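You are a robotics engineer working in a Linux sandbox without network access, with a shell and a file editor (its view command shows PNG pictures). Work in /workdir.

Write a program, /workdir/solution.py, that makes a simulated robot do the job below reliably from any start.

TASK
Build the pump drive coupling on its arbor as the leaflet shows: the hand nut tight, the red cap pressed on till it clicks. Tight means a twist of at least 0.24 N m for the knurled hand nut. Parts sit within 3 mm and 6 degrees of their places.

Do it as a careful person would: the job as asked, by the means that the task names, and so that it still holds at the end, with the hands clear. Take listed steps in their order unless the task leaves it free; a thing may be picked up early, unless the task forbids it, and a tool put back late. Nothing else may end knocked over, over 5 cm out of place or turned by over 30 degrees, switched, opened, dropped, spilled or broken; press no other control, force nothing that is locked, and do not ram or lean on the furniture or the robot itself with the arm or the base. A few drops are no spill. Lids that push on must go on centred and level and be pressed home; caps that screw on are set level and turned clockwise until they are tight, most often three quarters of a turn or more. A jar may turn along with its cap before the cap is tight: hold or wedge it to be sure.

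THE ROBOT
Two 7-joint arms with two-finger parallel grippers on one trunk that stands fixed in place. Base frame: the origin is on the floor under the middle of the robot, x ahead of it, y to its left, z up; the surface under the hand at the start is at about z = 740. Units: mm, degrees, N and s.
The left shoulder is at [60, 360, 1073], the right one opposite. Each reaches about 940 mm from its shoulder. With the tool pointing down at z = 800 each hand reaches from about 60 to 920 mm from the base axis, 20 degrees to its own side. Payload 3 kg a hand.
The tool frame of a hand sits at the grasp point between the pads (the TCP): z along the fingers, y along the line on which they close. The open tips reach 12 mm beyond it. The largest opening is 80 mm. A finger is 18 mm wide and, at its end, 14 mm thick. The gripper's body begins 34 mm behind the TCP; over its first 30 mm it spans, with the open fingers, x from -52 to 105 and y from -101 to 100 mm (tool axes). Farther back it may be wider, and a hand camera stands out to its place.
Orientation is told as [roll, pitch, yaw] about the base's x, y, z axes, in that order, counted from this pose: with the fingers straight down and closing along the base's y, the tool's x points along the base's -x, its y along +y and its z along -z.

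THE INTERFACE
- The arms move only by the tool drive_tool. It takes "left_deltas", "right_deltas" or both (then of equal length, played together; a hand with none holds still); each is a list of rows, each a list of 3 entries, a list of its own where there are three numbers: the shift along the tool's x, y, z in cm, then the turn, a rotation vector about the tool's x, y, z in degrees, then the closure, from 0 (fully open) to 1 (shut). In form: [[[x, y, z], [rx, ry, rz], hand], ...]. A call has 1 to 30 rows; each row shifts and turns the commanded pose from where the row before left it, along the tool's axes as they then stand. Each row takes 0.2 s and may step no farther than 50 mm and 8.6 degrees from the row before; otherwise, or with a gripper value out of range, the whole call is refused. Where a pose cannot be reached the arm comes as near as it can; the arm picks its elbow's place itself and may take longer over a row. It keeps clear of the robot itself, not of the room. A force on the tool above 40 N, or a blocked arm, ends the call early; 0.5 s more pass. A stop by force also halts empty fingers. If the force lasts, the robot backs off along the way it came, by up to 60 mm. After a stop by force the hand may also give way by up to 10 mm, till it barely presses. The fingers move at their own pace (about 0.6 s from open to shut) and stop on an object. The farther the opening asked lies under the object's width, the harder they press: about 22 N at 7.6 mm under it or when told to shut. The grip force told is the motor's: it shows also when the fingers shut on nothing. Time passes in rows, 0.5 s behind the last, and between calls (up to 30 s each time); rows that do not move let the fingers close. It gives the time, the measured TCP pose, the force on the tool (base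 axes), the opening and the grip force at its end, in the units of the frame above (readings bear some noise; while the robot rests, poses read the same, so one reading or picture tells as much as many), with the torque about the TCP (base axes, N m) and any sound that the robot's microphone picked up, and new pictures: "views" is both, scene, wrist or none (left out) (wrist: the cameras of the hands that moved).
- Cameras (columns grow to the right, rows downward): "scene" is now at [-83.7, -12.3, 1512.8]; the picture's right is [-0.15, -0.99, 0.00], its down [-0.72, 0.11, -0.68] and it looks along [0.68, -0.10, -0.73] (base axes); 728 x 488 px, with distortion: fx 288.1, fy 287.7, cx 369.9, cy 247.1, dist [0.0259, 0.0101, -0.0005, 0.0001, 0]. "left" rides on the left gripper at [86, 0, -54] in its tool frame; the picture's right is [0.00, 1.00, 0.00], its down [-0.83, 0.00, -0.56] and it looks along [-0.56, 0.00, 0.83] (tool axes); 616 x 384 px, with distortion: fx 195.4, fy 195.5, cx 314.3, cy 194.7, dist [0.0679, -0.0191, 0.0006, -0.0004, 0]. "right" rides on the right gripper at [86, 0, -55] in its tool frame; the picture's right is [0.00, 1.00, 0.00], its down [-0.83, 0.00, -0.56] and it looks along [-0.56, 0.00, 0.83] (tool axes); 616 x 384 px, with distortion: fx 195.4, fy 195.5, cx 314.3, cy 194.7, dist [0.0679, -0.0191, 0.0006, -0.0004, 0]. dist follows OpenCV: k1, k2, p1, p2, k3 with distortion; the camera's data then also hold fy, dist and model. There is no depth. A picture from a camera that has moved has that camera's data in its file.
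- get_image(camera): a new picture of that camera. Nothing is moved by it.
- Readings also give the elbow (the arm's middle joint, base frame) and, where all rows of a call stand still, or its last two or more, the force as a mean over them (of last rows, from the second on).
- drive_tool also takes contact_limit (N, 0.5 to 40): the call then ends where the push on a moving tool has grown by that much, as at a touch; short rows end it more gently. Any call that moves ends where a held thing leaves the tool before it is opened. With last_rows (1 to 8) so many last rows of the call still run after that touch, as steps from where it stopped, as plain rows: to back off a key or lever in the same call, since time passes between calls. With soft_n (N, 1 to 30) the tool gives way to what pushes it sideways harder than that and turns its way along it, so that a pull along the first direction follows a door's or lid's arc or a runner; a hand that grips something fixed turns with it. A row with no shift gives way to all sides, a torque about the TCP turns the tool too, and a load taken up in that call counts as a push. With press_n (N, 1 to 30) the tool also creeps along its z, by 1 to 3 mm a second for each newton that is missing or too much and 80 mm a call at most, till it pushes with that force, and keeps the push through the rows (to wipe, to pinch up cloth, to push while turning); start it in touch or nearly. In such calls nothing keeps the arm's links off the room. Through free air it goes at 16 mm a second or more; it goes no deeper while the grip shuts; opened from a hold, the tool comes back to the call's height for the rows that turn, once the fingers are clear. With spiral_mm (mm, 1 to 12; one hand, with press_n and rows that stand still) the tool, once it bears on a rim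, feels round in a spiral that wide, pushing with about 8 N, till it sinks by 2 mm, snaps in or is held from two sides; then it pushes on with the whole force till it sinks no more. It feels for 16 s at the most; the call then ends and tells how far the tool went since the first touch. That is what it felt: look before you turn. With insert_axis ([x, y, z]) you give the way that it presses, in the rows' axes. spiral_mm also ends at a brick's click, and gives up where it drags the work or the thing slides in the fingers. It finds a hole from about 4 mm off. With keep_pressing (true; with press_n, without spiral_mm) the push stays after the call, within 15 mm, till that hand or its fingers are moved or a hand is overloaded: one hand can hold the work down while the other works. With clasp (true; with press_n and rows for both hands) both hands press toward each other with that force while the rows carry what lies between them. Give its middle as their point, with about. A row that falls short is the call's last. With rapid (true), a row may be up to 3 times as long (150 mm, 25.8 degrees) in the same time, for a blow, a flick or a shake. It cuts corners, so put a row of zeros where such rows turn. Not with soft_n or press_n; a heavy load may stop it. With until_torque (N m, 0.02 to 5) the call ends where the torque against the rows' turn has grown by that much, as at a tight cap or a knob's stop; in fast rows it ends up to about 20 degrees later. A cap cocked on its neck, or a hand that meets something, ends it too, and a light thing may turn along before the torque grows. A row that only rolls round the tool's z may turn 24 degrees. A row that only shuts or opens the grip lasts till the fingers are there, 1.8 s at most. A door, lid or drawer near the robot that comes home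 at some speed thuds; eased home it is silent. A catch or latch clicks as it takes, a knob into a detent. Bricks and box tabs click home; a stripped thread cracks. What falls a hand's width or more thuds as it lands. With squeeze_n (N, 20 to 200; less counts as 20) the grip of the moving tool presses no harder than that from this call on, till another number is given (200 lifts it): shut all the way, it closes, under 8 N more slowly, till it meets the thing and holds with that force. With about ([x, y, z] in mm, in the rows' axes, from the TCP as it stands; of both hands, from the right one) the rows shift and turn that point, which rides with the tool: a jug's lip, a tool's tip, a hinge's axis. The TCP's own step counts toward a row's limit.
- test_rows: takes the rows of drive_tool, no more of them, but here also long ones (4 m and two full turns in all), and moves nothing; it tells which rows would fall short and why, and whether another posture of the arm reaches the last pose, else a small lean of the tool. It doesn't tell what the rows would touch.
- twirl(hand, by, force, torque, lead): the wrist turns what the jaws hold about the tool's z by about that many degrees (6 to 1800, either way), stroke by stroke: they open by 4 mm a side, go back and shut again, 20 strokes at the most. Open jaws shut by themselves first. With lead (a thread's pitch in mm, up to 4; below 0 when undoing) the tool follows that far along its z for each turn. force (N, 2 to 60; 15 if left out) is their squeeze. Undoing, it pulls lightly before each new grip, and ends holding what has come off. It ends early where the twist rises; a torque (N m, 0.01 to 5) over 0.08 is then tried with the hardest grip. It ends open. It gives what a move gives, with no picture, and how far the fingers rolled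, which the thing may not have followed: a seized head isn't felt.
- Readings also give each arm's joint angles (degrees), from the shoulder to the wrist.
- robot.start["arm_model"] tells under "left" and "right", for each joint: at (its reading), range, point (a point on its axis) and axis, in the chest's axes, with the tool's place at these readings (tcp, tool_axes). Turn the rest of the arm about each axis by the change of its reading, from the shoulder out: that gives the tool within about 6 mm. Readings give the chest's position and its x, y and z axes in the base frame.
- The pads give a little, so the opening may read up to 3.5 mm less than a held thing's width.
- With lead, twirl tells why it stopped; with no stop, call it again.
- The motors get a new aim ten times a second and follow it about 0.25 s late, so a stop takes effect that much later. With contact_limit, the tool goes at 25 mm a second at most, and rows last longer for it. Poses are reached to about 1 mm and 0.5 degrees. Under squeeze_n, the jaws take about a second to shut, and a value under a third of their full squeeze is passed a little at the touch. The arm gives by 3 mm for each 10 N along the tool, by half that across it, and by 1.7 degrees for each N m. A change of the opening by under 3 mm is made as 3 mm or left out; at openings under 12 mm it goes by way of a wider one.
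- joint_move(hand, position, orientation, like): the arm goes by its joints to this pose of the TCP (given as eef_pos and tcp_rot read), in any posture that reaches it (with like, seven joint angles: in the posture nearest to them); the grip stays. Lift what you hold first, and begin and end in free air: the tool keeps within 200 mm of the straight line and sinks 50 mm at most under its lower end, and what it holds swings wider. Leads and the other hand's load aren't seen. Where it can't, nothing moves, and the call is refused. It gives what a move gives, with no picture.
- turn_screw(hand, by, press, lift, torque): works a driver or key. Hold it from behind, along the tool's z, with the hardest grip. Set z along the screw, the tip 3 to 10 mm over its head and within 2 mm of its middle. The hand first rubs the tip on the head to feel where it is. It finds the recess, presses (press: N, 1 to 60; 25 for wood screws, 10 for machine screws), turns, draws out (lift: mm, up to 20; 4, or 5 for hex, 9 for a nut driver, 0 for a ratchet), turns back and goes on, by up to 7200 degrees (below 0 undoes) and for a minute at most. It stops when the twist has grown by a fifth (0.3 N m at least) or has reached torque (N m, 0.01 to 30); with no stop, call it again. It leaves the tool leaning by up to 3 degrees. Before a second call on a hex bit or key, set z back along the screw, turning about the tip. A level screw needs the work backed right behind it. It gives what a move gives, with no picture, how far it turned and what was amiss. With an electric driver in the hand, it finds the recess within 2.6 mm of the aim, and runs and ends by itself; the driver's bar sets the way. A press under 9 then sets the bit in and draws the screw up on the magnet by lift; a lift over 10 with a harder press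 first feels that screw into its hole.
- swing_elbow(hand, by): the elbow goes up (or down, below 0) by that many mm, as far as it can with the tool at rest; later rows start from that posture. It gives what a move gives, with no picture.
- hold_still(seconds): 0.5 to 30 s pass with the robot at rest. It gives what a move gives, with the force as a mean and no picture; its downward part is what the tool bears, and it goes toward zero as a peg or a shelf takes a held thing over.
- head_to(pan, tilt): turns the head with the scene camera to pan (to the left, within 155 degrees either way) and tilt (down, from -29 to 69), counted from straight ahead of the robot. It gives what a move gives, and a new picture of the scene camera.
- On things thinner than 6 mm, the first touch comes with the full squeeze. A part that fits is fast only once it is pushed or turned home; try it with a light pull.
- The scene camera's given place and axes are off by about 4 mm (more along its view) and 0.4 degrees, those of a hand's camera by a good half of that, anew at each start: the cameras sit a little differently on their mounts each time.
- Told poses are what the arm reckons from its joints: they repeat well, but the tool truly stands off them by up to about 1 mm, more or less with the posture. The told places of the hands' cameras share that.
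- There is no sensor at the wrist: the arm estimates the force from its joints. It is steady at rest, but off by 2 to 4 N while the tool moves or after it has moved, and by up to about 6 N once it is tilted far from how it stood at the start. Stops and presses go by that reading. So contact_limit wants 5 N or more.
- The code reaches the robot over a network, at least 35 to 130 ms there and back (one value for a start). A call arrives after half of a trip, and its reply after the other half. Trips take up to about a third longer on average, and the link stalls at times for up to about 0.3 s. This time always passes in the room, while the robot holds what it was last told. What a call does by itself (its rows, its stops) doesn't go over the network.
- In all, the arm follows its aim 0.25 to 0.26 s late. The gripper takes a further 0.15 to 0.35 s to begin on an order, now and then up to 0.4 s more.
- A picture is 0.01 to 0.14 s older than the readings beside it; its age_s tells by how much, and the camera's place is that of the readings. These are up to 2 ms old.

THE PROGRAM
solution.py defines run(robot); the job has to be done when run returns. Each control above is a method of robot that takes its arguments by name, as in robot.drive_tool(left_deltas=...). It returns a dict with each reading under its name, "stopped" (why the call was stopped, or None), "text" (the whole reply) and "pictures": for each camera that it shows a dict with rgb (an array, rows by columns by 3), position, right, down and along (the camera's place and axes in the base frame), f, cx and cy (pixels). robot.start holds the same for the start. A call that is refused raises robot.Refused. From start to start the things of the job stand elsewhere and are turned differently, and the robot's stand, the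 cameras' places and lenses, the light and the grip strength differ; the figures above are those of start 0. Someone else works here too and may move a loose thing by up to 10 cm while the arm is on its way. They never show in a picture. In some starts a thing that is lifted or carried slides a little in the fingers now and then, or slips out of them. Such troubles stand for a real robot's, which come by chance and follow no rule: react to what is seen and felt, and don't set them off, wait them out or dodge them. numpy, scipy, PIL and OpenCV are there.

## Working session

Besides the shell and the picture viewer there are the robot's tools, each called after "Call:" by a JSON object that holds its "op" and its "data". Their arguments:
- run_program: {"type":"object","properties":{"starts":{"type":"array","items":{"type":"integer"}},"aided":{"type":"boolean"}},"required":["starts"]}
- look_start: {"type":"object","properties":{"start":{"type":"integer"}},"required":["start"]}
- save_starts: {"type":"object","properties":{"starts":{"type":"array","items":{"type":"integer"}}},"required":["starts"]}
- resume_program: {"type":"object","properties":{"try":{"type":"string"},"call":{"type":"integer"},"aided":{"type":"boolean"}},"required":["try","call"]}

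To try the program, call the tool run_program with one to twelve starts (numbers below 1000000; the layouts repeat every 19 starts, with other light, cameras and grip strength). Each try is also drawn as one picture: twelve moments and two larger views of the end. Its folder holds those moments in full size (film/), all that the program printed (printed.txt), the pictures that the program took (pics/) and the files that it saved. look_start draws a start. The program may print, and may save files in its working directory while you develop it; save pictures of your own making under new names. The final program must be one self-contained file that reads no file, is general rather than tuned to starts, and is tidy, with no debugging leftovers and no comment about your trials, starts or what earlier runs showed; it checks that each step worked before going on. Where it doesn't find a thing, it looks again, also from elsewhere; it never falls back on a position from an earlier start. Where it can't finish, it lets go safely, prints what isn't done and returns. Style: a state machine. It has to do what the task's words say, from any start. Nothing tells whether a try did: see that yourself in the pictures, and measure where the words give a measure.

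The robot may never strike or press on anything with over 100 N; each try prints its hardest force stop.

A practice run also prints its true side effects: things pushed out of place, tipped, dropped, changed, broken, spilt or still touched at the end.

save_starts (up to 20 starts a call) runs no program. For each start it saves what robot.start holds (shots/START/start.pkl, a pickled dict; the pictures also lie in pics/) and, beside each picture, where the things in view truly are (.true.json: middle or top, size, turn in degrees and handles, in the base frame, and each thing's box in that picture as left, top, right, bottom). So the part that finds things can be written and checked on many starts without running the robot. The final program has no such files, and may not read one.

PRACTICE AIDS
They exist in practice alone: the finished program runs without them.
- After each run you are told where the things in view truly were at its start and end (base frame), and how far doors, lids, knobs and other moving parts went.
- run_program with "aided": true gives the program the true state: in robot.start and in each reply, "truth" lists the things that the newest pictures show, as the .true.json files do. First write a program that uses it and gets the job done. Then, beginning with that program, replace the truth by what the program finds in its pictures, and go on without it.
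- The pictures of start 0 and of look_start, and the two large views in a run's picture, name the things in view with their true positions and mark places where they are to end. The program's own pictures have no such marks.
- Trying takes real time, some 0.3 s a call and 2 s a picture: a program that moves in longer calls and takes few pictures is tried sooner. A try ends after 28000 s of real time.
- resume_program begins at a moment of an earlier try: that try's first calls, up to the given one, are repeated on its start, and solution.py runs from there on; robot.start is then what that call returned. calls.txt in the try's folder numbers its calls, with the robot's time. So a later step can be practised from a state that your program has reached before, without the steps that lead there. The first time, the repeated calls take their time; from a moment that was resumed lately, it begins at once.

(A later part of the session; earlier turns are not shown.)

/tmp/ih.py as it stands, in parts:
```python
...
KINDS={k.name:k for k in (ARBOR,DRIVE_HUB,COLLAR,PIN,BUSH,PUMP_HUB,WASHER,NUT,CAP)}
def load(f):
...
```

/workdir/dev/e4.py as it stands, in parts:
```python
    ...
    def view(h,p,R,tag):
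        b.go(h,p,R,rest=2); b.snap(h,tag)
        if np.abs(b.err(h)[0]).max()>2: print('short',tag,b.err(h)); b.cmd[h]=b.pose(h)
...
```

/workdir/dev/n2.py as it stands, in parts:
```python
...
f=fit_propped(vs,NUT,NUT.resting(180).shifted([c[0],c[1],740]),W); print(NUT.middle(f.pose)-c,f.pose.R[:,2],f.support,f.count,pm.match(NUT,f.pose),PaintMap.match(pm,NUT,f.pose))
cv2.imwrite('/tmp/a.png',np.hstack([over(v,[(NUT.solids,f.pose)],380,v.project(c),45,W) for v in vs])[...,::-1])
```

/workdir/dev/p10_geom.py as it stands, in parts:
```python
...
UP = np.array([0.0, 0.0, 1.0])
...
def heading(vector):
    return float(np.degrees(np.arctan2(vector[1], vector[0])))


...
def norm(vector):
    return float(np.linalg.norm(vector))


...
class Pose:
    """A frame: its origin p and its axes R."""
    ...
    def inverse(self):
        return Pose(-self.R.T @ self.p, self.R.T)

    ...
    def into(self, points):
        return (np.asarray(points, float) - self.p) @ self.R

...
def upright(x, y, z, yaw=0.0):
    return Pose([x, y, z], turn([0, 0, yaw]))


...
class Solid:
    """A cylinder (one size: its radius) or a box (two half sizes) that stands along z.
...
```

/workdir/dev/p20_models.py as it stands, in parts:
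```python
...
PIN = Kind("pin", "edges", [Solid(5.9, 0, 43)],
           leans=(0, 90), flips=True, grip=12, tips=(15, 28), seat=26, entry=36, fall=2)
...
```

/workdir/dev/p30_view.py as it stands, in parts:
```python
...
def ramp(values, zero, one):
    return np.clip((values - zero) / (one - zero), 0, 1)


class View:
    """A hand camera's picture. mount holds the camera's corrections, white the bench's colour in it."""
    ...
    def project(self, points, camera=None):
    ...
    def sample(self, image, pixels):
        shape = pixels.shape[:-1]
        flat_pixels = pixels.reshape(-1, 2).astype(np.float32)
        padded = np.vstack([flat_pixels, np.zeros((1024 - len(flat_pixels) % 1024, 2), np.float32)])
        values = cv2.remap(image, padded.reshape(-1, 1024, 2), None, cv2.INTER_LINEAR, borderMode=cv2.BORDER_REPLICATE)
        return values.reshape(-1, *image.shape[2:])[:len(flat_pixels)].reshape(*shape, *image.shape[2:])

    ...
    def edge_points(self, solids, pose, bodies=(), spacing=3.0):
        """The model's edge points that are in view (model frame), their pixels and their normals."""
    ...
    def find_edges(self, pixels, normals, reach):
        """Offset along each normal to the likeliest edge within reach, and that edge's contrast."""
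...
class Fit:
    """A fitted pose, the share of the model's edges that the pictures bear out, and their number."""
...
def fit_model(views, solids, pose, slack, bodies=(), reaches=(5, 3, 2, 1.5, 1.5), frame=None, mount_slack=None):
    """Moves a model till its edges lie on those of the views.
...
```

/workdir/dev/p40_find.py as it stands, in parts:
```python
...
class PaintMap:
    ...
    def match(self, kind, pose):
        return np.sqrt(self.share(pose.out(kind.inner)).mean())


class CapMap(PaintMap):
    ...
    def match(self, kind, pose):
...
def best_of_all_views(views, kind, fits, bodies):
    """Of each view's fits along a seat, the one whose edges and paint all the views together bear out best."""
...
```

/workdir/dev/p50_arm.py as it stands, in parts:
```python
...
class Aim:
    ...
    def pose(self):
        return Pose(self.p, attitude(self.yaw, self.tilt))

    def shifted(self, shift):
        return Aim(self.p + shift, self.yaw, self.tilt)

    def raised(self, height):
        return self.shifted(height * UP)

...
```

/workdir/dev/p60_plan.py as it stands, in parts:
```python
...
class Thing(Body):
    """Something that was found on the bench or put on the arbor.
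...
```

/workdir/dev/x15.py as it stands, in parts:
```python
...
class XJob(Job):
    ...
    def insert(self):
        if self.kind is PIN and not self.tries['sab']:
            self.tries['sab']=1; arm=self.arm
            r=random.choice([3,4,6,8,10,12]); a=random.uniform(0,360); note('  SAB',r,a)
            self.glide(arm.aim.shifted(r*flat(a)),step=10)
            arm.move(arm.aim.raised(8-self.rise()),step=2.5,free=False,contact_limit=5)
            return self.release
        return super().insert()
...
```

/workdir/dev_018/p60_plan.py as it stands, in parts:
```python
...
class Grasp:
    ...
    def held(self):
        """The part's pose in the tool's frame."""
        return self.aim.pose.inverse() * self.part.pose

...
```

```bash
cd /workdir; cat > /tmp/ih3.py <<'E'
import sys; sys.path.insert(0,'/tmp')
from ih import *
from multiprocessing import Pool
R=pickle.load(open('/tmp/pinrecs.pkl','rb'))
def build(p):
    h=p['h']; L=p['last']
    hand=Pose(L[h+'_eef_pos'],Rotation.from_euler('xyz',L[h+'_tcp_rot'],degrees=True).as_matrix()@np.diag([-1.,1,-1]))
    v=View(p['pic'],hand,L[h+'_width'],p['mount'],p['white'])
    return v,Pose(*p['held']),[Thing(KINDS[n],Pose(a,b),margin=1) for n,a,b in p['world']]
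def frame_of(v): return upright(0,0,0,heading(v.hand.R[:,1])-90)
def err(v,p,held): return frame_of(v).into((v.hand*held).out(22*UP)-p['truth'][0]['centre'])
def tilt(held): return np.degrees(np.arctan2(held.R[0,2],-held.R[2,2]))
def evaluate(fn,show=3.5):
    global _fn; _fn=fn
    with Pool(2) as P: out=P.map(_one,range(len(R)),chunksize=10)
    E=np.array([o[0] for o in out]); P0=np.array([o[1] for o in out]); T=np.array([o[3] for o in out])
    for name,m in (('t0-15',(T>-10)&(T<22)),('t30',(T>=22)&(T<38)),('t45',T>=38),('t-45',T<=-10)):
        print(name,m.sum(),'med',np.median(E[m],0).round(1),'sd',E[m].std(0).round(2),'| prior med',np.median(P0[m],0).round(1),'mad',(1.48*np.median(abs(P0[m]-np.median(P0[m],0)),0)).round(2))
    xy=np.hypot(E[:,0],E[:,1]); print('xy>2.5',(xy>2.5).sum(),'xy>3.5',(xy>3.5).sum(),'|z|>3',(abs(E[:,2]+.5)>3).sum(),'|z|>6',(abs(E[:,2])>6).sum())
    for p,o,d in zip(R,out,xy):
        if d>show or abs(o[0][2])>5: print('  ',p['f'][5:],'t',round(o[3]),'err',o[0].round(1),'prior',o[1].round(1),round(o[2],2),'ttilt',p['truth'][0]['tilt'])
    return out
def _one(i):
    p=R[i]; v,held,world=build(p); fit=_fn(v,PIN,held,world)
    return err(v,p,fit.pose if fit.support>0.4 else held),err(v,p,held),fit.support,tilt(held)
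if __name__=='__main__':
    out=evaluate(find_in_hand)
    print([(p['f'][5:],o[1].round(1)) for p,o in zip(R,out) if abs(o[1][2])>4])
E
time python3 /tmp/ih3.py
```

```text
t0-15 453 med [ 0.5  0.1 -0.6] sd [1.46 0.89 2.3 ] | prior med [-0.1  0.  -0. ] mad [1.09 0.45 0.42]
t30 13 med [ 0.2 -0.4 -1.1] sd [1.64 1.   5.34] | prior med [-0.3  0.3 -0.1] mad [0.65 0.22 0.45]
t45 11 med [ 0.6 -0.  -3.6] sd [4.96 1.05 8.35] | prior med [-0.7 -0.   0.3] mad [4.67 0.53 0.57]
t-45 23 med [0.8 0.5 0.7] sd [2.26 0.82 0.75] | prior med [0.3 0.1 1. ] mad [0.83 0.36 2.17]
xy>2.5 88 xy>3.5 34 |z|>3 31 |z|>6 14
   041_start101/v129_r_align.pkl t 15 err [ 2.9  2.2 -1.8] prior [-1.9  0.5  0.8] 0.65 ttilt 0
   041_start91/v111_r_clear.pkl t 15 err [ 3.8  0.8 -2. ] prior [-0.8  0.   0.3] 0.8 ttilt 0
   041_start96/v086_l_align.pkl t 15 err [  4.7  -0.8 -12.6] prior [-0.2 -0.3  0.1] 0.68 ttilt 0
   041_start97/v155_l_align.pkl t 15 err [  2.1   2.1 -15.6] prior [ 1.8  0.4 -0.5] 0.66 ttilt 0
   041_start98/v089_r_align.pkl t 15 err [-3.2 -0.5 -7.5] prior [ 1.7 -0.2 -0.2] 0.57 ttilt 0
   043_start103/v161_l_align.pkl t 15 err [  0.7   2.4 -11.3] prior [ 0.4  0.3 -0. ] 0.7 ttilt 0
   043_start103/v197_l_align.pkl t 30 err [ -0.2  -1.9 -19.2] prior [-0.8  0.2  0.8] 0.67 ttilt 1
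   043_start105/v082_r_align.pkl t 15 err [ 4.1  1.1 -2.5] prior [0.2 0.7 0.1] 0.72 ttilt 0
   043_start105/v096_r_clear.pkl t 15 err [ 5.4  0.4 -3.5] prior [0.  0.4 2.7] 0.6 ttilt 3
   043_start105/v100_r_align.pkl t 15 err [ 6.   0.6 -4.3] prior [ 6.   0.6 -4.3] 0.0 ttilt 3
   043_start105/v102_r_clear.pkl t 15 err [ 5.8 -0.8 -3.7] prior [ 5.4 -0.  -3.9] 0.76 ttilt 3
   043_start107/v099_l_align.pkl t 15 err [ -0.7  -2.4 -25.1] prior [-0.5 -0.6 -0. ] 0.64 ttilt 0
   043_start108/v152_l_align.pkl t 45 err [  4.8  -0.1 -22.5] prior [ 2.8  0.3 -0.2] 0.73 ttilt 0
   043_start112/v086_l_align.pkl t 15 err [  0.2  -1.4 -11.7] prior [-0.1  0.4 -0.3] 0.77 ttilt 0
   043_start114/v102_r_align.pkl t 15 err [-5.4  0.  -3. ] prior [-0.1  0.1  0.6] 0.66 ttilt 0
   043_start114/v167_r_align.pkl t 30 err [-4.5 -1.1 -1. ] prior [-0.3  0.5 -0.4] 0.61 ttilt 0
   044_start116/v108_r_clear.pkl t 15 err [ 3.9  0.1 -3.5] prior [-1.5 -0.1 -0.4] 0.73 ttilt 0
   044_start116/v112_r_align.pkl t 15 err [ 4.3  0.6 -3. ] prior [ 4.3  0.6 -3. ] 0.0 ttilt 0
   044_start116/v114_r_clear.pkl t 15 err [ 4.1  0.9 -3. ] prior [ 4.6  0.1 -3.5] 0.86 ttilt 0
   044_start120/v194_r_clear.pkl t 15 err [ 3.4 -0.8 -2.2] prior [-1.   0.3  0.1] 0.78 ttilt 0
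   044_start122/v124_l_align.pkl t 15 err [-5.  -0.4 -4.8] prior [-0.1 -0.  -0.3] 0.65 ttilt 0
   046_start136/v172_r_align.pkl t 15 err [ -0.5  -1.6 -17.8] prior [-0.3 -0.6 -0. ] 0.77 ttilt 0
   049_start153/v160_l_align.pkl t 0 err [ 4.6  0.6 -2.7] prior [ 0.2  0.4 -0.2] 0.7 ttilt 0
   049_start155/v199_l_align.pkl t -45 err [4.8 0.3 1.7] prior [ 1.1 -0.3  1.4] 0.72 ttilt 180
   049_start157/v105_l_align.pkl t 15 err [-4.7 -0.5  4.2] prior [-0.1  0.5 -0.2] 0.62 ttilt 0
   050_start146/v178_l_align.pkl t 45 err [ -5.3   0.2 -16.4] prior [ 1.3 -0.4  0.3] 0.64 ttilt 3
   050_start162/v334_r_align.pkl t -45 err [ 3.9  0.6 -0. ] prior [-1.1  0.4  4.7] 0.56 ttilt 3
   050_start162/v336_r_clear.pkl t -45 err [4.1 0.8 0.4] prior [-0.9  0.1  5. ] 0.72 ttilt 3
   052_start180/v143_r_align.pkl t 30 err [ 0.5 -0.2  5.5] prior [0.4 0.5 0.3] 0.79 ttilt 0
   052_start186/v123_r_align.pkl t 15 err [ -0.1  -0.8 -10.5] prior [ 1.2  0.2 -0.4] 0.69 ttilt 0
   059_start150/v086_l_align.pkl t 15 err [  4.7  -0.8 -12.9] prior [-0.2 -0.1  0.2] 0.7 ttilt 0
   059_start177/v132_r_clear.pkl t 15 err [ 3.8  0.5 -0.6] prior [-1.3  0.5  0.5] 0.73 ttilt 0
   059_start177/v136_r_align.pkl t 15 err [ 4.2  0.2 -1.1] prior [ 4.2  0.2 -1.1] 0.0 ttilt 0
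   059_start181/v140_r_clear.pkl t 15 err [ 3.2  1.8 -2.8] prior [ 4.2 -0.2  0.2] 0.62 ttilt 1
   059_start184/v186_l_align.pkl t 45 err [-5.9  0.4  3.9] prior [-4.4 -0.   0.3] 0.77 ttilt 0
   059_start184/v193_l_align.pkl t 45 err [-11.1   2.4 -13.1] prior [-6.4  0.8  3.3] 0.73 ttilt 2
   059_start184/v195_l_clear.pkl t 45 err [-10.7   2.5 -17.2] prior [-5.9  0.6  3.4] 0.55 ttilt 2
   060_start155/v443_r_align.pkl t -45 err [-4.2 -0.1  1.9] prior [0.5 0.2 3.3] 0.79 ttilt 177
   060_start176/v115_r_clear.pkl t 15 err [ 3.5  0.7 -1.8] prior [-0.7  0.2 -0.2] 0.74 ttilt 0
   060_start179/v495_r_align.pkl t -45 err [-5.1  1.4  1.4] prior [-0.5  0.1  1.1] 0.76 ttilt 0
   060_start184/v084_r_align.pkl t 15 err [ 3.4  1.1 -2. ] prior [-1.7 -0.7  0.1] 0.7 ttilt 0
   060_start184/v119_r_clear.pkl t 15 err [ 3.7 -0.6 -1.3] prior [-1.6 -0.5 -0. ] 0.67 ttilt 1
   060_start184/v125_r_clear.pkl t 15 err [ 4.  -1.  -1.1] prior [ 3.7 -0.1 -0.9] 0.81 ttilt 0
[('043_start105/v100_r_align.pkl', array([ 6. ,  0.6, -4.3])), ('044_start126/v101_l_align.pkl', array([-0.7, -0.8, 21. ])), ('044_start126/v103_l_clear.pkl', array([-1.2, -0.2, 20.1])), ('044_start126/v134_l_align.pkl', array([-0. ,  0.3, 19.6])), ('044_start126/v136_l_clear.pkl', array([-0.2,  0.2, 20.8])), ('050_start162/v334_r_align.pkl', array([-1.1,  0.4,  4.7])), ('050_start162/v336_r_clear.pkl', array([-0.9,  0.1,  5. ])), ('052_start179/v086_r_align.pkl', array([-1. , -0.3, 21.3])), ('052_start179/v088_r_clear.pkl', array([-0.8, -0.2, 21.3])), ('052_start179/v124_l_align.pkl', array([-0.6, -0.8, 19.7])), ('052_start179/v126_l_clear.pkl', array([-0.7, -0.4, 19.9])), ('052_start179/v160_l_align.pkl', array([-0.2, -0. , 20. ])), ('052_start179/v162_l_clear.pkl', array([ 0.1, -0.8, 20.7])), ('052_start180/v085_l_align.pkl', array([-0.8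,  1.2, 18.4])), ('052_start180/v087_l_clear.pkl', array([-0.8,  1.1, 18.3])), ('059_start179/v166_l_align.pkl', array([-1.8, -0.3, 20.6])), ('059_start179/v168_l_clear.pkl', array([-1.7, -0.4, 20.9]))]
real	0m42.715s
user	1m23.904s
sys	0m0.229s
```

```bash
cd /workdir; cat > /tmp/ih4.py <<'E'
import sys; sys.path.insert(0,'/tmp')
from ih3 import *
rng=np.random.default_rng(1); ims=[]
sel=[i for i,p in enumerate(R) if 'align' in p['f']]
bad=['041_start96/v086','041_start97/v155','043_start107/v099','043_start108/v152','043_start114/v102','049_start153/v160','050_start146/v178','060_start179/v495','049_start155/v199','052_start179/v086','052_start180/v143','043_start103/v197']
idx=[i for i in sel if any(b in R[i]['f'] for b in bad)]+list(rng.choice(sel,12,replace=False))
for i in idx:
    p=R[i]; v,held,world=build(p); c=v.project((v.hand*held).out([[0,0,28.]]))[0]
    im=cv2.getRectSubPix(v.rgb,(60,110),(float(c[0]),float(c[1]))); im=cv2.resize(im,None,fx=3.4,fy=3.4,interpolation=cv2.INTER_CUBIC).clip(0,255).astype(np.uint8)
    cv2.putText(im,f"{p['f'][5:8]} {p['f'][14:22]} t{tilt(held):.0f}",(2,14),0,0.45,(255,0,0),1); ims.append(im)
cv2.imwrite('/tmp/a.png',np.vstack([np.hstack(ims[i:i+8]) for i in range(0,24,8)])[...,::-1])
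E
python3 /tmp/ih4.py
```

```text
(no output)
```

View /tmp/a.png

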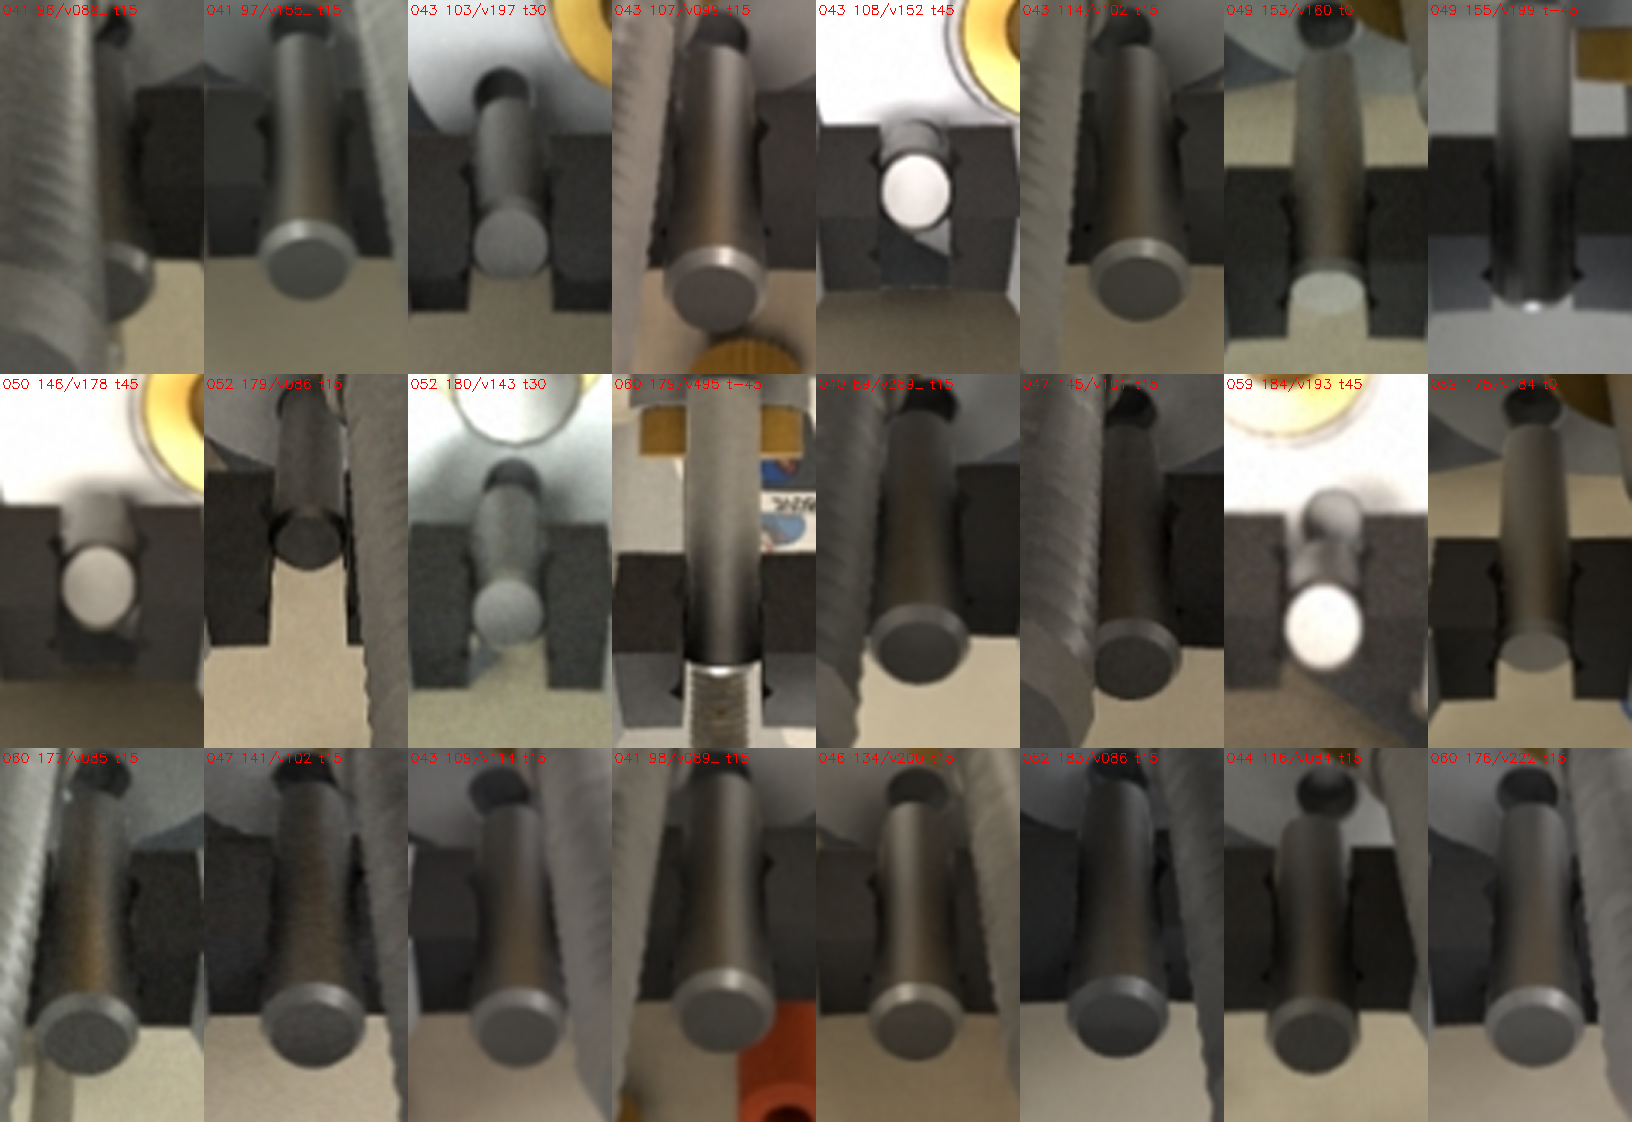

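```bash
cd /workdir; cat > /tmp/ih5.py <<'E'
import sys; sys.path.insert(0,'/tmp')
from ih3 import *
import ih3
# which ring (r,z) shows the plainest edges at the true pose? (per picture best small shift)
def plain(v,px,n):
    xx,xy,yy=np.moveaxis(v.sample(v.slopes,px),-1,0); x,y=n[...,0],n[...,1]
    a=np.clip(xx*x*x+2*xy*x*y+yy*y*y,0,xx+yy); return np.sqrt(a)-np.sqrt(xx+yy-a)
def model(c,r=6.0): return [Solid(r,c,44-c),Solid(r-c,44-c,44,foot=False)]
def mk(solids,slack):
    def fn(view,kind,held,bodies):
        frame=upright(*view.hand.p,heading(view.hand.R[:,1])-90)
        f=fit_model([view],solids,view.hand*held,slack,bodies,(4,3,2,1.5),frame)
        return Fit(view.hand.inverse()*f.pose,f.support,f.count)
    return fn
def job(i):
    p=R[i]; v,held,world=build(p); out=[]
    true=v.hand.inverse()*Pose(np.array(p['truth'][0]['centre'])-22*UP)
    true=Pose(true.p*[1,0,1],held.R)
    for solids in M:
        f=mk(solids,[2,0.5,3,0,0.3,0])(v,PIN,true,world); out.append(np.r_[err(v,p,f.pose),f.support])
    return out
M=[PIN.solids,[Solid(6,1,43)],[Solid(5.9,1,43)],model(0.8),model(1.0),model(1.2),model(1.5),model(1.0,5.9),model(1.2,5.9)]
idx=[i for i,p in enumerate(R) if p['truth'][0]['tilt']<1][::2]
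with Pool(2) as P: O=np.array(P.map(job,idx))
for k in range(len(M)): print(k,'med',np.median(O[:,k],0).round(2),'sd',O[:,k].std(0).round(2))
E
time python3 /tmp/ih5.py
```

```text
0 med [ 0.66  0.07 -0.52  0.78] sd [0.63 0.59 0.7  0.18]
1 med [ 0.29  0.06 -0.18  0.87] sd [0.73 0.63 0.6  0.19]
2 med [ 0.17  0.06 -0.03  0.85] sd [0.69 0.62 0.58 0.18]
3 med [ 0.58  0.06 -0.56  0.73] sd [0.74 0.66 0.56 0.14]
4 med [ 0.37  0.06 -0.21  0.79] sd [0.74 0.69 0.51 0.16]
5 med [0.09 0.06 0.15 0.9 ] sd [0.75 0.72 0.52 0.18]
6 med [-0.3   0.05  0.7   0.84] sd [0.78 0.67 0.67 0.17]
7 med [0.14 0.05 0.03 0.86] sd [0.73 0.69 0.55 0.17]
8 med [-0.27  0.06  0.51  0.91] sd [0.75 0.71 0.65 0.18]
real	0m7.856s
user	0m14.859s
sys	0m0.199s
```

```bash
cd /workdir; cat > /tmp/ih6.py <<'E'
import sys; sys.path.insert(0,'/tmp')
from ih3 import *
import ih3,re
# every look starts from the hold as it was gripped
R.sort(key=lambda p:p['f']); last=None
for p in R:
    d,n=re.match(r'runs/(.*)/v(\d+)',p['f']).groups(); n=int(n)
    if last and last[0]==d and n-last[1]<10 and last[3]==p['h']: p['held']=last[2]
    last=(d,n,p['held'],p['h'])
CH=[Solid(5.95,1.2,42.8),Solid(4.8,42.8,44,foot=False)]
def mk(solids=CH,slack=(1.5,0.5,1.5,0,0.5,0),xs=(0,-3,3),zs=range(4,-25,-2),reach=(3,2,1.5),px=0.02,pz=0.003,pslid=0.0):
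    def fn(view,kind,held,bodies):
        frame=upright(*view.hand.p,heading(view.hand.R[:,1])-90); exp=view.hand*held
        def trial(x,z):
            fit=fit_model([view],solids,exp.shifted(frame.R@[x,0,z]),slack,bodies,reach,frame)
            x,y,z=frame.R.T@(fit.pose.p-exp.p)
            fit.support*=(1-px*np.hypot(x,2*y)-pz*abs(z)-pslid*ramp(abs(z),1,5))*min(1,fit.count/15)
            return fit
        best=max((trial(x,z) for x in xs for z in zs),key=lambda f:f.support)
        return Fit(view.hand.inverse()*best.pose,best.support,best.count)
    return fn
if __name__=='__main__':
    for a in sys.argv[1:]:
        print('==',a); evaluate(eval('mk('+a+')'),3.0)
E
time python3 /tmp/ih6.py "slack=(1.5,1,3,0,0.5,0),xs=(0,-5,5),zs=range(4,-25,-4),reach=(6,4,2,1.5)" "zs=range(4,-25,-4),reach=(5,3,2,1.5),pslid=0.1"
```

```text
== slack=(1.5,1,3,0,0.5,0),xs=(0,-5,5),zs=range(4,-25,-4),reach=(6,4,2,1.5)
t0-15 453 med [-0.1  0.1  0.3] sd [1.   0.92 0.75] | prior med [-0.2  0.  -0. ] mad [1.08 0.45 0.32]
t30 13 med [0.  0.  0.1] sd [1.26 1.09 1.05] | prior med [-0.3  0.3 -0.1] mad [0.65 0.22 0.45]
t45 11 med [ 0.3 -0.1  1.6] sd [3.44 0.74 7.16] | prior med [-0.7 -0.  -0.1] mad [4.67 0.47 0.56]
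t-45 23 med [-0.3  0.4 -0.2] sd [1.25 0.83 0.5 ] | prior med [0.3 0.1 1. ] mad [0.83 0.36 2.17]
xy>2.5 29 xy>3.5 5 |z|>3 8 |z|>6 2
   040_start88/v142_r_align.pkl t 15 err [-3.1  2.8  1.6] prior [1.5 0.7 0.3] 0.84 ttilt 0
   040_start88/v200_r_align.pkl t 15 err [-2.2  2.2  0.4] prior [ 1.7  0.3 -0.6] 0.86 ttilt 0
   040_start90/v334_r_align.pkl t 15 err [-2.6  1.6  0.8] prior [ 0.2 -0.1 -0.1] 0.81 ttilt 0
   041_start96/v192_r_align.pkl t 15 err [-2.1 -2.4  0.9] prior [-2.7 -0.3  0.5] 0.82 ttilt 0
   043_start104/v142_r_align.pkl t 30 err [-2.9  1.4 -0.2] prior [-2.8  0.8  0.5] 0.71 ttilt 0
   044_start118/v165_l_align.pkl t 0 err [ 3.8 -0.1 -2.5] prior [-0.6 -0.  -0.2] 0.84 ttilt 0
   044_start119/v084_r_align.pkl t 15 err [-3.   0.4  1.3] prior [1.8 0.6 0.3] 0.87 ttilt 0
   059_start184/v186_l_align.pkl t 45 err [ -5.2   0.2 -16.7] prior [-4.4 -0.   0.3] 0.54 ttilt 0
   059_start184/v193_l_align.pkl t 45 err [-10.3   2.1 -17.1] prior [-4.9  0.4 -0.3] 0.51 ttilt 2
   060_start155/v445_r_clear.pkl t -45 err [-4.1 -0.  -0. ] prior [ 0.7 -0.1  3.2] 0.74 ttilt 177
== zs=range(4,-25,-4),reach=(5,3,2,1.5),pslid=0.1
t0-15 453 med [0.1 0.1 0.2] sd [1.09 0.83 1.16] | prior med [-0.2  0.  -0. ] mad [1.08 0.45 0.32]
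t30 13 med [ 0.3  0.1 -0.2] sd [1.3  0.59 0.66] | prior med [-0.3  0.3 -0.1] mad [0.65 0.22 0.45]
t45 11 med [ 0.3 -0.   0.2] sd [2.27 0.43 0.34] | prior med [-0.7 -0.  -0.1] mad [4.67 0.47 0.56]
t-45 23 med [-0.6  0.4 -0.3] sd [1.36 0.78 0.52] | prior med [0.3 0.1 1. ] mad [0.83 0.36 2.17]
xy>2.5 22 xy>3.5 3 |z|>3 3 |z|>6 1
   040_start85/v305_r_align.pkl t 15 err [ 3.1 -1.1 -0.6] prior [1.8 0.4 0.1] 0.6 ttilt 0
   047_start144/v218_r_align.pkl t 0 err [-2.5  1.8  0.8] prior [-0.6  0.4  0.7] 0.74 ttilt 1
   047_start145/v140_r_align.pkl t 15 err [ -2.3  -0.2 -20.1] prior [-2.1 -0.2  0.1] 0.41 ttilt 0
   059_start184/v186_l_align.pkl t 45 err [-6.2  0.5  0.2] prior [-4.4 -0.   0.3] 0.61 ttilt 0
   059_start184/v195_l_clear.pkl t 45 err [-4.4  0.2 -0.2] prior [-4.4  0.2 -0.2] 0.38 ttilt 2
   060_start181/v258_r_align.pkl t -45 err [-2.9 -2.   0.8] prior [ 0.3 -0.2  2.7] 0.66 ttilt 1
real	1m36.112s
user	3m9.318s
sys	0m0.337s
```

```bash
cd /workdir; cat > /tmp/ih7.py <<'E'
import sys; sys.path.insert(0,'/tmp')
from ih6 import *
ims=[]
for p in R:
    if any(k in p['f'] for k in ('059_start184/v186','059_start184/v19','047_start145/v140','050_start146/v178','043_start108/v152')):
        v,held,world=build(p); frame=upright(*v.hand.p,heading(v.hand.R[:,1])-90)
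        true=Pose(np.array(p['truth'][0]['centre'])-22*UP); true=v.hand*Pose(v.hand.into(true.p)*[1,0,1],held.R)
        f=fit_model([v],CH,true,[1.5,0.5,1.5,0,0.5,0],world,(3,2,1.5),frame); print(p['f'],f.support,f.count,frame.R.T@(f.pose.p-true.p))
        c=v.project(f.pose.out([[0,0,30.]]))[0]; x0,y0=int(c[0]-30),int(c[1]-40); z=8
        im=cv2.resize(v.rgb[y0:y0+80,x0:x0+60],None,fx=z,fy=z,interpolation=cv2.INTER_CUBIC).clip(0,255).astype(np.uint8)
        pts,px,nn=v.edge_points(CH,f.pose,world); gap,con=v.find_edges(px,nn,1.5)
        for q,g,k in zip(px,gap,con): cv2.circle(im,(int((q[0]-x0+.5)*z),int((q[1]-y0+.5)*z)),3,(0,255,0) if abs(g)<.9 and k>.05 else (255,0,0),-1)
        ims.append(im)
cv2.imwrite('/tmp/a.png',np.vstack([np.hstack(ims[i:i+3]) for i in range(0,6,3)])[...,::-1])
E
python3 /tmp/ih7.py
```

```text
runs/043_start108/v152_l_align.pkl 0.7855498790740967 38 [ 0.74 -0.47  0.08]
runs/047_start145/v140_r_align.pkl 0.31066808104515076 28 [-0.26  0.1  -0.21]
runs/050_start146/v178_l_align.pkl 0.6823485493659973 37 [ 1.17 -0.11  0.18]
runs/059_start184/v186_l_align.pkl 0.5869479179382324 38 [0.24 0.19 0.09]
runs/059_start184/v193_l_align.pkl 0.4816686809062958 38 [-0.44  0.18 -0.26]
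runs/059_start184/v195_l_clear.pkl 0.470222145318985 36 [0.45 0.11 0.23]
```

View /tmp/a.png

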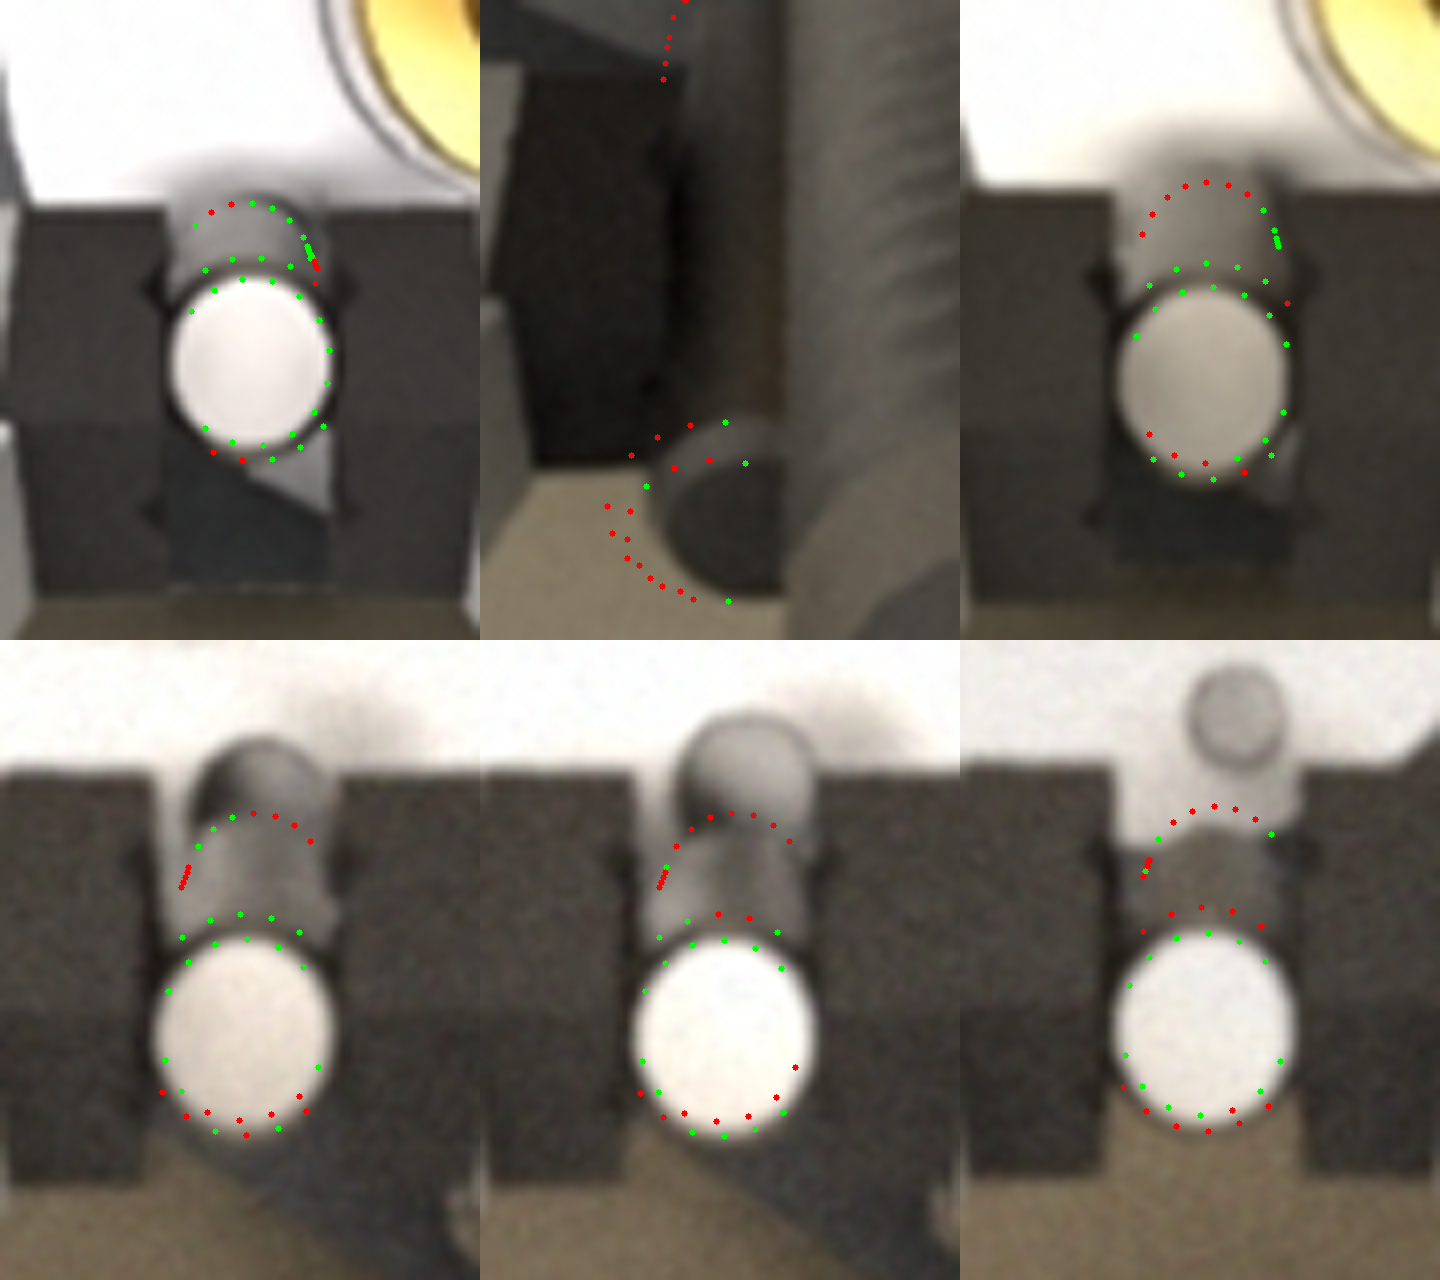

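```bash
cd /workdir; cat > /tmp/st2.py <<'E'
import sys; sys.path.insert(0,'/tmp')
from ih import *
from multiprocessing import Pool
CH=[Solid(5.95,1.2,42.8),Solid(4.8,42.8,44,foot=False)]
def one(f):
    d=pickle.load(open(f,'rb')); out=[]; t=d['truth']
    V=[View(r['view'][0],Pose(*r['view'][1]),*r['view'][2:]) for r in d['recs']]
    off=np.array(t['centre'])-d['recs'][0]['home'][0]-22*UP
    for solids in (PIN.solids,CH):
        F=[]
        for v,r in zip(V,d['recs']):
            W=[Thing(KINDS[n],Pose(a,b),margin=1) for n,a,b in r['world']]; home=Pose(*r['home'])
            F.append([fit_model([v],solids,home.raised(k),[0.7,0.7,2,0,0,0],W) for k in range(0,22,4)])
        a=best_of_all_views(V[:1],PIN,F[:1],W); b=best_of_all_views(V,PIN,F,W)
        out+= [f"{a.support:.2f} z{a.pose.p[2]-home.p[2]:4.1f}  {b.support:.2f} z{b.pose.p[2]-home.p[2]:4.1f} |"]
    return (abs(off[2])<2 and t['tilt']<8 and norm(off)<4,f[5:],off.round(0),t['tilt'],*out)
with Pool(2) as P: O=P.map(one,sorted(glob.glob('runs/060*/seat*.pkl')))
for o in sorted(O,key=lambda o:(o[0],o[3])): print(*o)
E
python3 /tmp/st2.py; grep -h -A8 SAB runs/060*/log.txt | grep "SAB\|XT" | head -0; for d in runs/060*; do grep "SAB\|XT" $d/log.txt | tr '\n' ' '; echo; done
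```

```text
False 060_start144/seat1.pkl [-8. -7. 10.] 0 0.59 z-0.8  0.23 z-0.8 | 0.59 z-3.2  0.21 z-3.2 |
False 060_start155/seat1.pkl [ 2. 11. 10.] 0 0.37 z-0.4  0.40 z-0.4 | 0.36 z-0.5  0.38 z 2.3 |
False 060_start175/seat1.pkl [-7. -1. 11.] 0 0.20 z10.7  0.22 z11.6 | 0.21 z 7.5  0.27 z-1.1 |
False 060_start176/seat1.pkl [-8. -7. 10.] 0 0.54 z-0.6  0.29 z 1.9 | 0.44 z11.8  0.35 z 2.5 |
False 060_start176/seat3.pkl [52.  1. -0.] 0 0.22 z 1.0  0.20 z 0.9 | 0.21 z 0.0  0.20 z 0.7 |
False 060_start176/seat5.pkl [-3.  8. 10.] 0 0.17 z12.2  0.35 z 1.0 | 0.19 z12.5  0.39 z 4.4 |
False 060_start177/seat1.pkl [ 2.  8. 10.] 0 0.55 z-0.2  0.26 z-0.2 | 0.38 z 7.1  0.22 z-1.7 |
False 060_start177/seat4.pkl [ 6. -5. 10.] 0 0.19 z 1.1  0.42 z-0.9 | 0.19 z18.1  0.36 z-0.9 |
False 060_start177/seat6.pkl [-5. -7. 10.] 0 0.25 z-0.4  0.34 z 3.5 | 0.28 z16.0  0.33 z 3.8 |
False 060_start179/seat3.pkl [ 0. 51. -0.] 0 0.27 z-0.3  0.18 z 2.9 | 0.31 z-1.6  0.19 z 1.3 |
False 060_start179/seat4.pkl [ 3. 11. 11.] 0 0.34 z-1.8  0.34 z 1.9 | 0.33 z-1.8  0.31 z 1.1 |
False 060_start181/seat1.pkl [-3. 11. 10.] 0 0.22 z 9.0  0.45 z 2.3 | 0.24 z-0.1  0.43 z 2.5 |
False 060_start181/seat4.pkl [53.  1.  1.] 0 0.43 z-0.3  0.18 z-0.3 | 0.33 z-0.4  0.19 z11.4 |
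False 060_start181/seat5.pkl [11. 10. 10.] 0 0.54 z 0.2  0.39 z 0.2 | 0.56 z 0.2  0.38 z 0.2 |
False 060_start184/seat1.pkl [-8. -4. 10.] 0 0.22 z15.7  0.34 z12.8 | 0.20 z 0.4  0.33 z 4.8 |
False 060_start155/seat5.pkl [7. 6. 3.] 29 0.64 z 2.0  0.33 z 2.0 | 0.54 z 2.2  0.27 z 2.2 |
False 060_start144/seat3.pkl [ 7. -4.  4.] 30 0.38 z-1.3  0.22 z-1.3 | 0.38 z-1.3  0.20 z-1.3 |
False 060_start155/seat4.pkl [6. 6. 6.] 36 0.22 z 0.5  0.22 z-0.2 | 0.26 z 1.0  0.22 z-0.3 |
False 060_start175/seat3.pkl [17. -1. -5.] 90 0.25 z-0.7  0.26 z 1.7 | 0.35 z-0.4  0.26 z 1.8 |
False 060_start175/seat5.pkl [-35.  -1.  -6.] 90 0.18 z-0.2  0.17 z10.6 | 0.21 z-0.4  0.19 z 1.9 |
False 060_start175/seat6.pkl [18. -7. -6.] 90 0.37 z 0.7  0.32 z 0.7 | 0.44 z14.0  0.28 z 2.2 |
False 060_start179/seat1.pkl [  8.  90. -42.] 90 0.24 z-0.5  0.20 z 0.4 | 0.25 z-1.1  0.20 z 1.5 |
False 060_start179/seat6.pkl [10. 18. -6.] 90 0.35 z 1.0  0.28 z 1.0 | 0.29 z 0.3  0.27 z 0.4 |
False 060_start184/seat3.pkl [ 2. 18. -6.] 90 0.24 z16.3  0.31 z 1.5 | 0.26 z19.3  0.33 z-1.2 |
False 060_start155/seat6.pkl [ 1. -2. -0.] 180 0.71 z 0.0  0.77 z 0.0 | 0.77 z 0.0  0.80 z 0.0 |
True 060_start144/seat2.pkl [-1.  1.  1.] 0 0.71 z-1.7  0.80 z-0.8 | 0.77 z-1.3  0.80 z 0.2 |
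True 060_start144/seat4.pkl [ 1. -2.  0.] 0 0.50 z-0.6  0.63 z 0.2 | 0.55 z-0.5  0.63 z 0.3 |
True 060_start155/seat2.pkl [ 1. -2. -0.] 0 0.90 z-0.5  0.72 z-1.0 | 0.78 z-0.2  0.75 z-1.0 |
True 060_start155/seat3.pkl [ 1. -1. -0.] 0 0.84 z 0.5  0.86 z 0.1 | 0.76 z 0.8  0.81 z 0.1 |
True 060_start175/seat2.pkl [0. 0. 0.] 0 0.95 z-1.0  0.82 z 0.5 | 0.93 z-0.8  0.77 z 0.7 |
True 060_start175/seat4.pkl [1. 0. 1.] 0 0.90 z-0.7  0.86 z-0.2 | 0.90 z-0.4  0.83 z-0.0 |
True 060_start176/seat2.pkl [-1. -0. -0.] 0 0.73 z-1.0  0.82 z 0.7 | 0.82 z-0.7  0.82 z 0.8 |
True 060_start176/seat4.pkl [-1.  0.  0.] 0 0.64 z-0.2  0.78 z 0.1 | 0.65 z 0.1  0.76 z 0.2 |
True 060_start176/seat6.pkl [ 0. -0. -0.] 0 0.66 z 0.6  0.79 z 0.8 | 0.67 z 1.0  0.76 z 0.9 |
True 060_start177/seat2.pkl [-3.  1. -0.] 0 0.83 z-0.2  0.79 z-0.4 | 0.87 z-0.0  0.80 z-0.2 |
True 060_start177/seat3.pkl [-1.  2. -0.] 0 0.78 z 0.3  0.79 z 0.3 | 0.83 z 0.5  0.77 z 0.5 |
True 060_start177/seat5.pkl [1. 1. 1.] 0 0.46 z 0.7  0.73 z 0.0 | 0.69 z-1.1  0.77 z 0.1 |
True 060_start177/seat7.pkl [-2.  1. -0.] 0 0.86 z 0.2  0.81 z-0.2 | 0.92 z 0.5  0.82 z-0.4 |
True 060_start179/seat2.pkl [-0.  0.  1.] 0 0.59 z-1.6  0.76 z-0.5 | 0.70 z-1.6  0.77 z-0.3 |
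True 060_start179/seat5.pkl [1. 1. 1.] 0 0.69 z-1.8  0.88 z 0.5 | 0.68 z-1.6  0.86 z 0.7 |
True 060_start179/seat7.pkl [ 0. -3. -0.] 0 0.85 z 0.5  0.86 z 0.5 | 0.75 z-0.2  0.80 z-0.2 |
True 060_start181/seat2.pkl [1. 2. 0.] 0 0.85 z-0.2  0.73 z-0.2 | 0.83 z 0.1  0.75 z 0.1 |
True 060_start181/seat3.pkl [2. 2. 0.] 0 0.68 z-0.2  0.68 z-0.0 | 0.66 z-0.0  0.67 z 0.0 |
True 060_start181/seat6.pkl [2. 1. 0.] 0 0.62 z-1.1  0.79 z-0.3 | 0.74 z-0.7  0.80 z-0.1 |
True 060_start184/seat2.pkl [-1. -1. -0.] 0 0.00 z 0.6  0.73 z-1.0 | 0.00 z 0.6  0.75 z-1.1 |
True 060_start184/seat4.pkl [ 1. -0.  0.] 0 0.63 z-0.5  0.79 z 0.3 | 0.69 z-0.2  0.80 z 0.2 |
  SAB 10 213.06   XT [-7.75 -7.12 10.34] 0   XT [-0.81  1.04  0.79] 0   SAB 8 113.44   XT [ 6.89 -3.9   4.31] 30   XT [ 0.33 -1.65  0.15] 0 
  SAB 12 92.48   XT [ 1.71 10.37  9.92] 0   XT [ 1.4  -2.11  0.04] 0   SAB 3 27.57   XT [ 1.22 -0.91 -0.09] 0   SAB 6 253.88   XT [6.26 6.04 5.85] 36   XT [7.51 6.73 3.37] 29   XT [ 0.7  -2.16 -0.33] 180 
  SAB 8 193.77   XT [-7.65 -1.24 10.69] 0   XT [0.16 0.28 0.48] 0   SAB 6 188.49   XT [17.09 -1.28 -5.44] 90   XT [0.45 0.35 0.38] 0   SAB 6 103.65   XT [-35.64  -0.78  -5.44] 90   XT [18.07 -6.57 -6.19] 90 
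  SAB 10 227.95   XT [-8.36 -6.68  9.91] 0   XT [-0.47 -0.01  0.1 ] 0   SAB 3 28.93   XT [51.56  0.97 -0.15] 0   SAB 4 250.41   XT [-1.3   0.53 -0.08] 0   SAB 8 113.48   XT [-3.06  7.99  9.74] 0   XT [ 0.1  -0.23 -0.19] 0 
  SAB 8 57.48   XT [1.64 7.8  9.9 ] 0   XT [-2.55  1.2  -0.11] 0   SAB 3 195.17   XT [-0.7   1.6   0.11] 0   SAB 8 311.35   XT [ 5.94 -5.62 10.52] 0   XT [0.97 1.47 0.47] 0   SAB 10 228.8   XT [-4.84 -7.02 10.5 ] 0   XT [-2.55  1.05 -0.33] 0 
  SAB 6 269.31   XT [  8.16  90.03 -41.79] 90   XT [-0.13  0.03  1.15] 0   SAB 6 117.75   XT [ 0.2  51.13  0.19] 0   SAB 12 74.69   XT [ 2.63 10.76 10.76] 0   XT [0.68 1.39 0.85] 0   SAB 3 234.82   XT [ 9.84 16.94 -5.56] 90   XT [ 0.   -2.6  -0.21] 0 
  SAB 10 115.05   XT [-2.95 10.52 10.38] 0   XT [1.44 1.33 0.32] 0   SAB 3 327.13   XT [2.48 2.   0.45] 0   SAB 3 17.73   XT [52.46  1.09  0.42] 0   SAB 12 42.49   XT [11.14  9.91  9.98] 0   XT [1.66 0.82 0.54] 0 
  SAB 8 212.66   XT [-7.89 -4.11 10.17] 0   XT [-1.4  -0.94  0.03] 0   SAB 4 280.64   XT [ 1.36 17.69 -5.61] 90   XT [0.87 0.01 0.04] 0 
```

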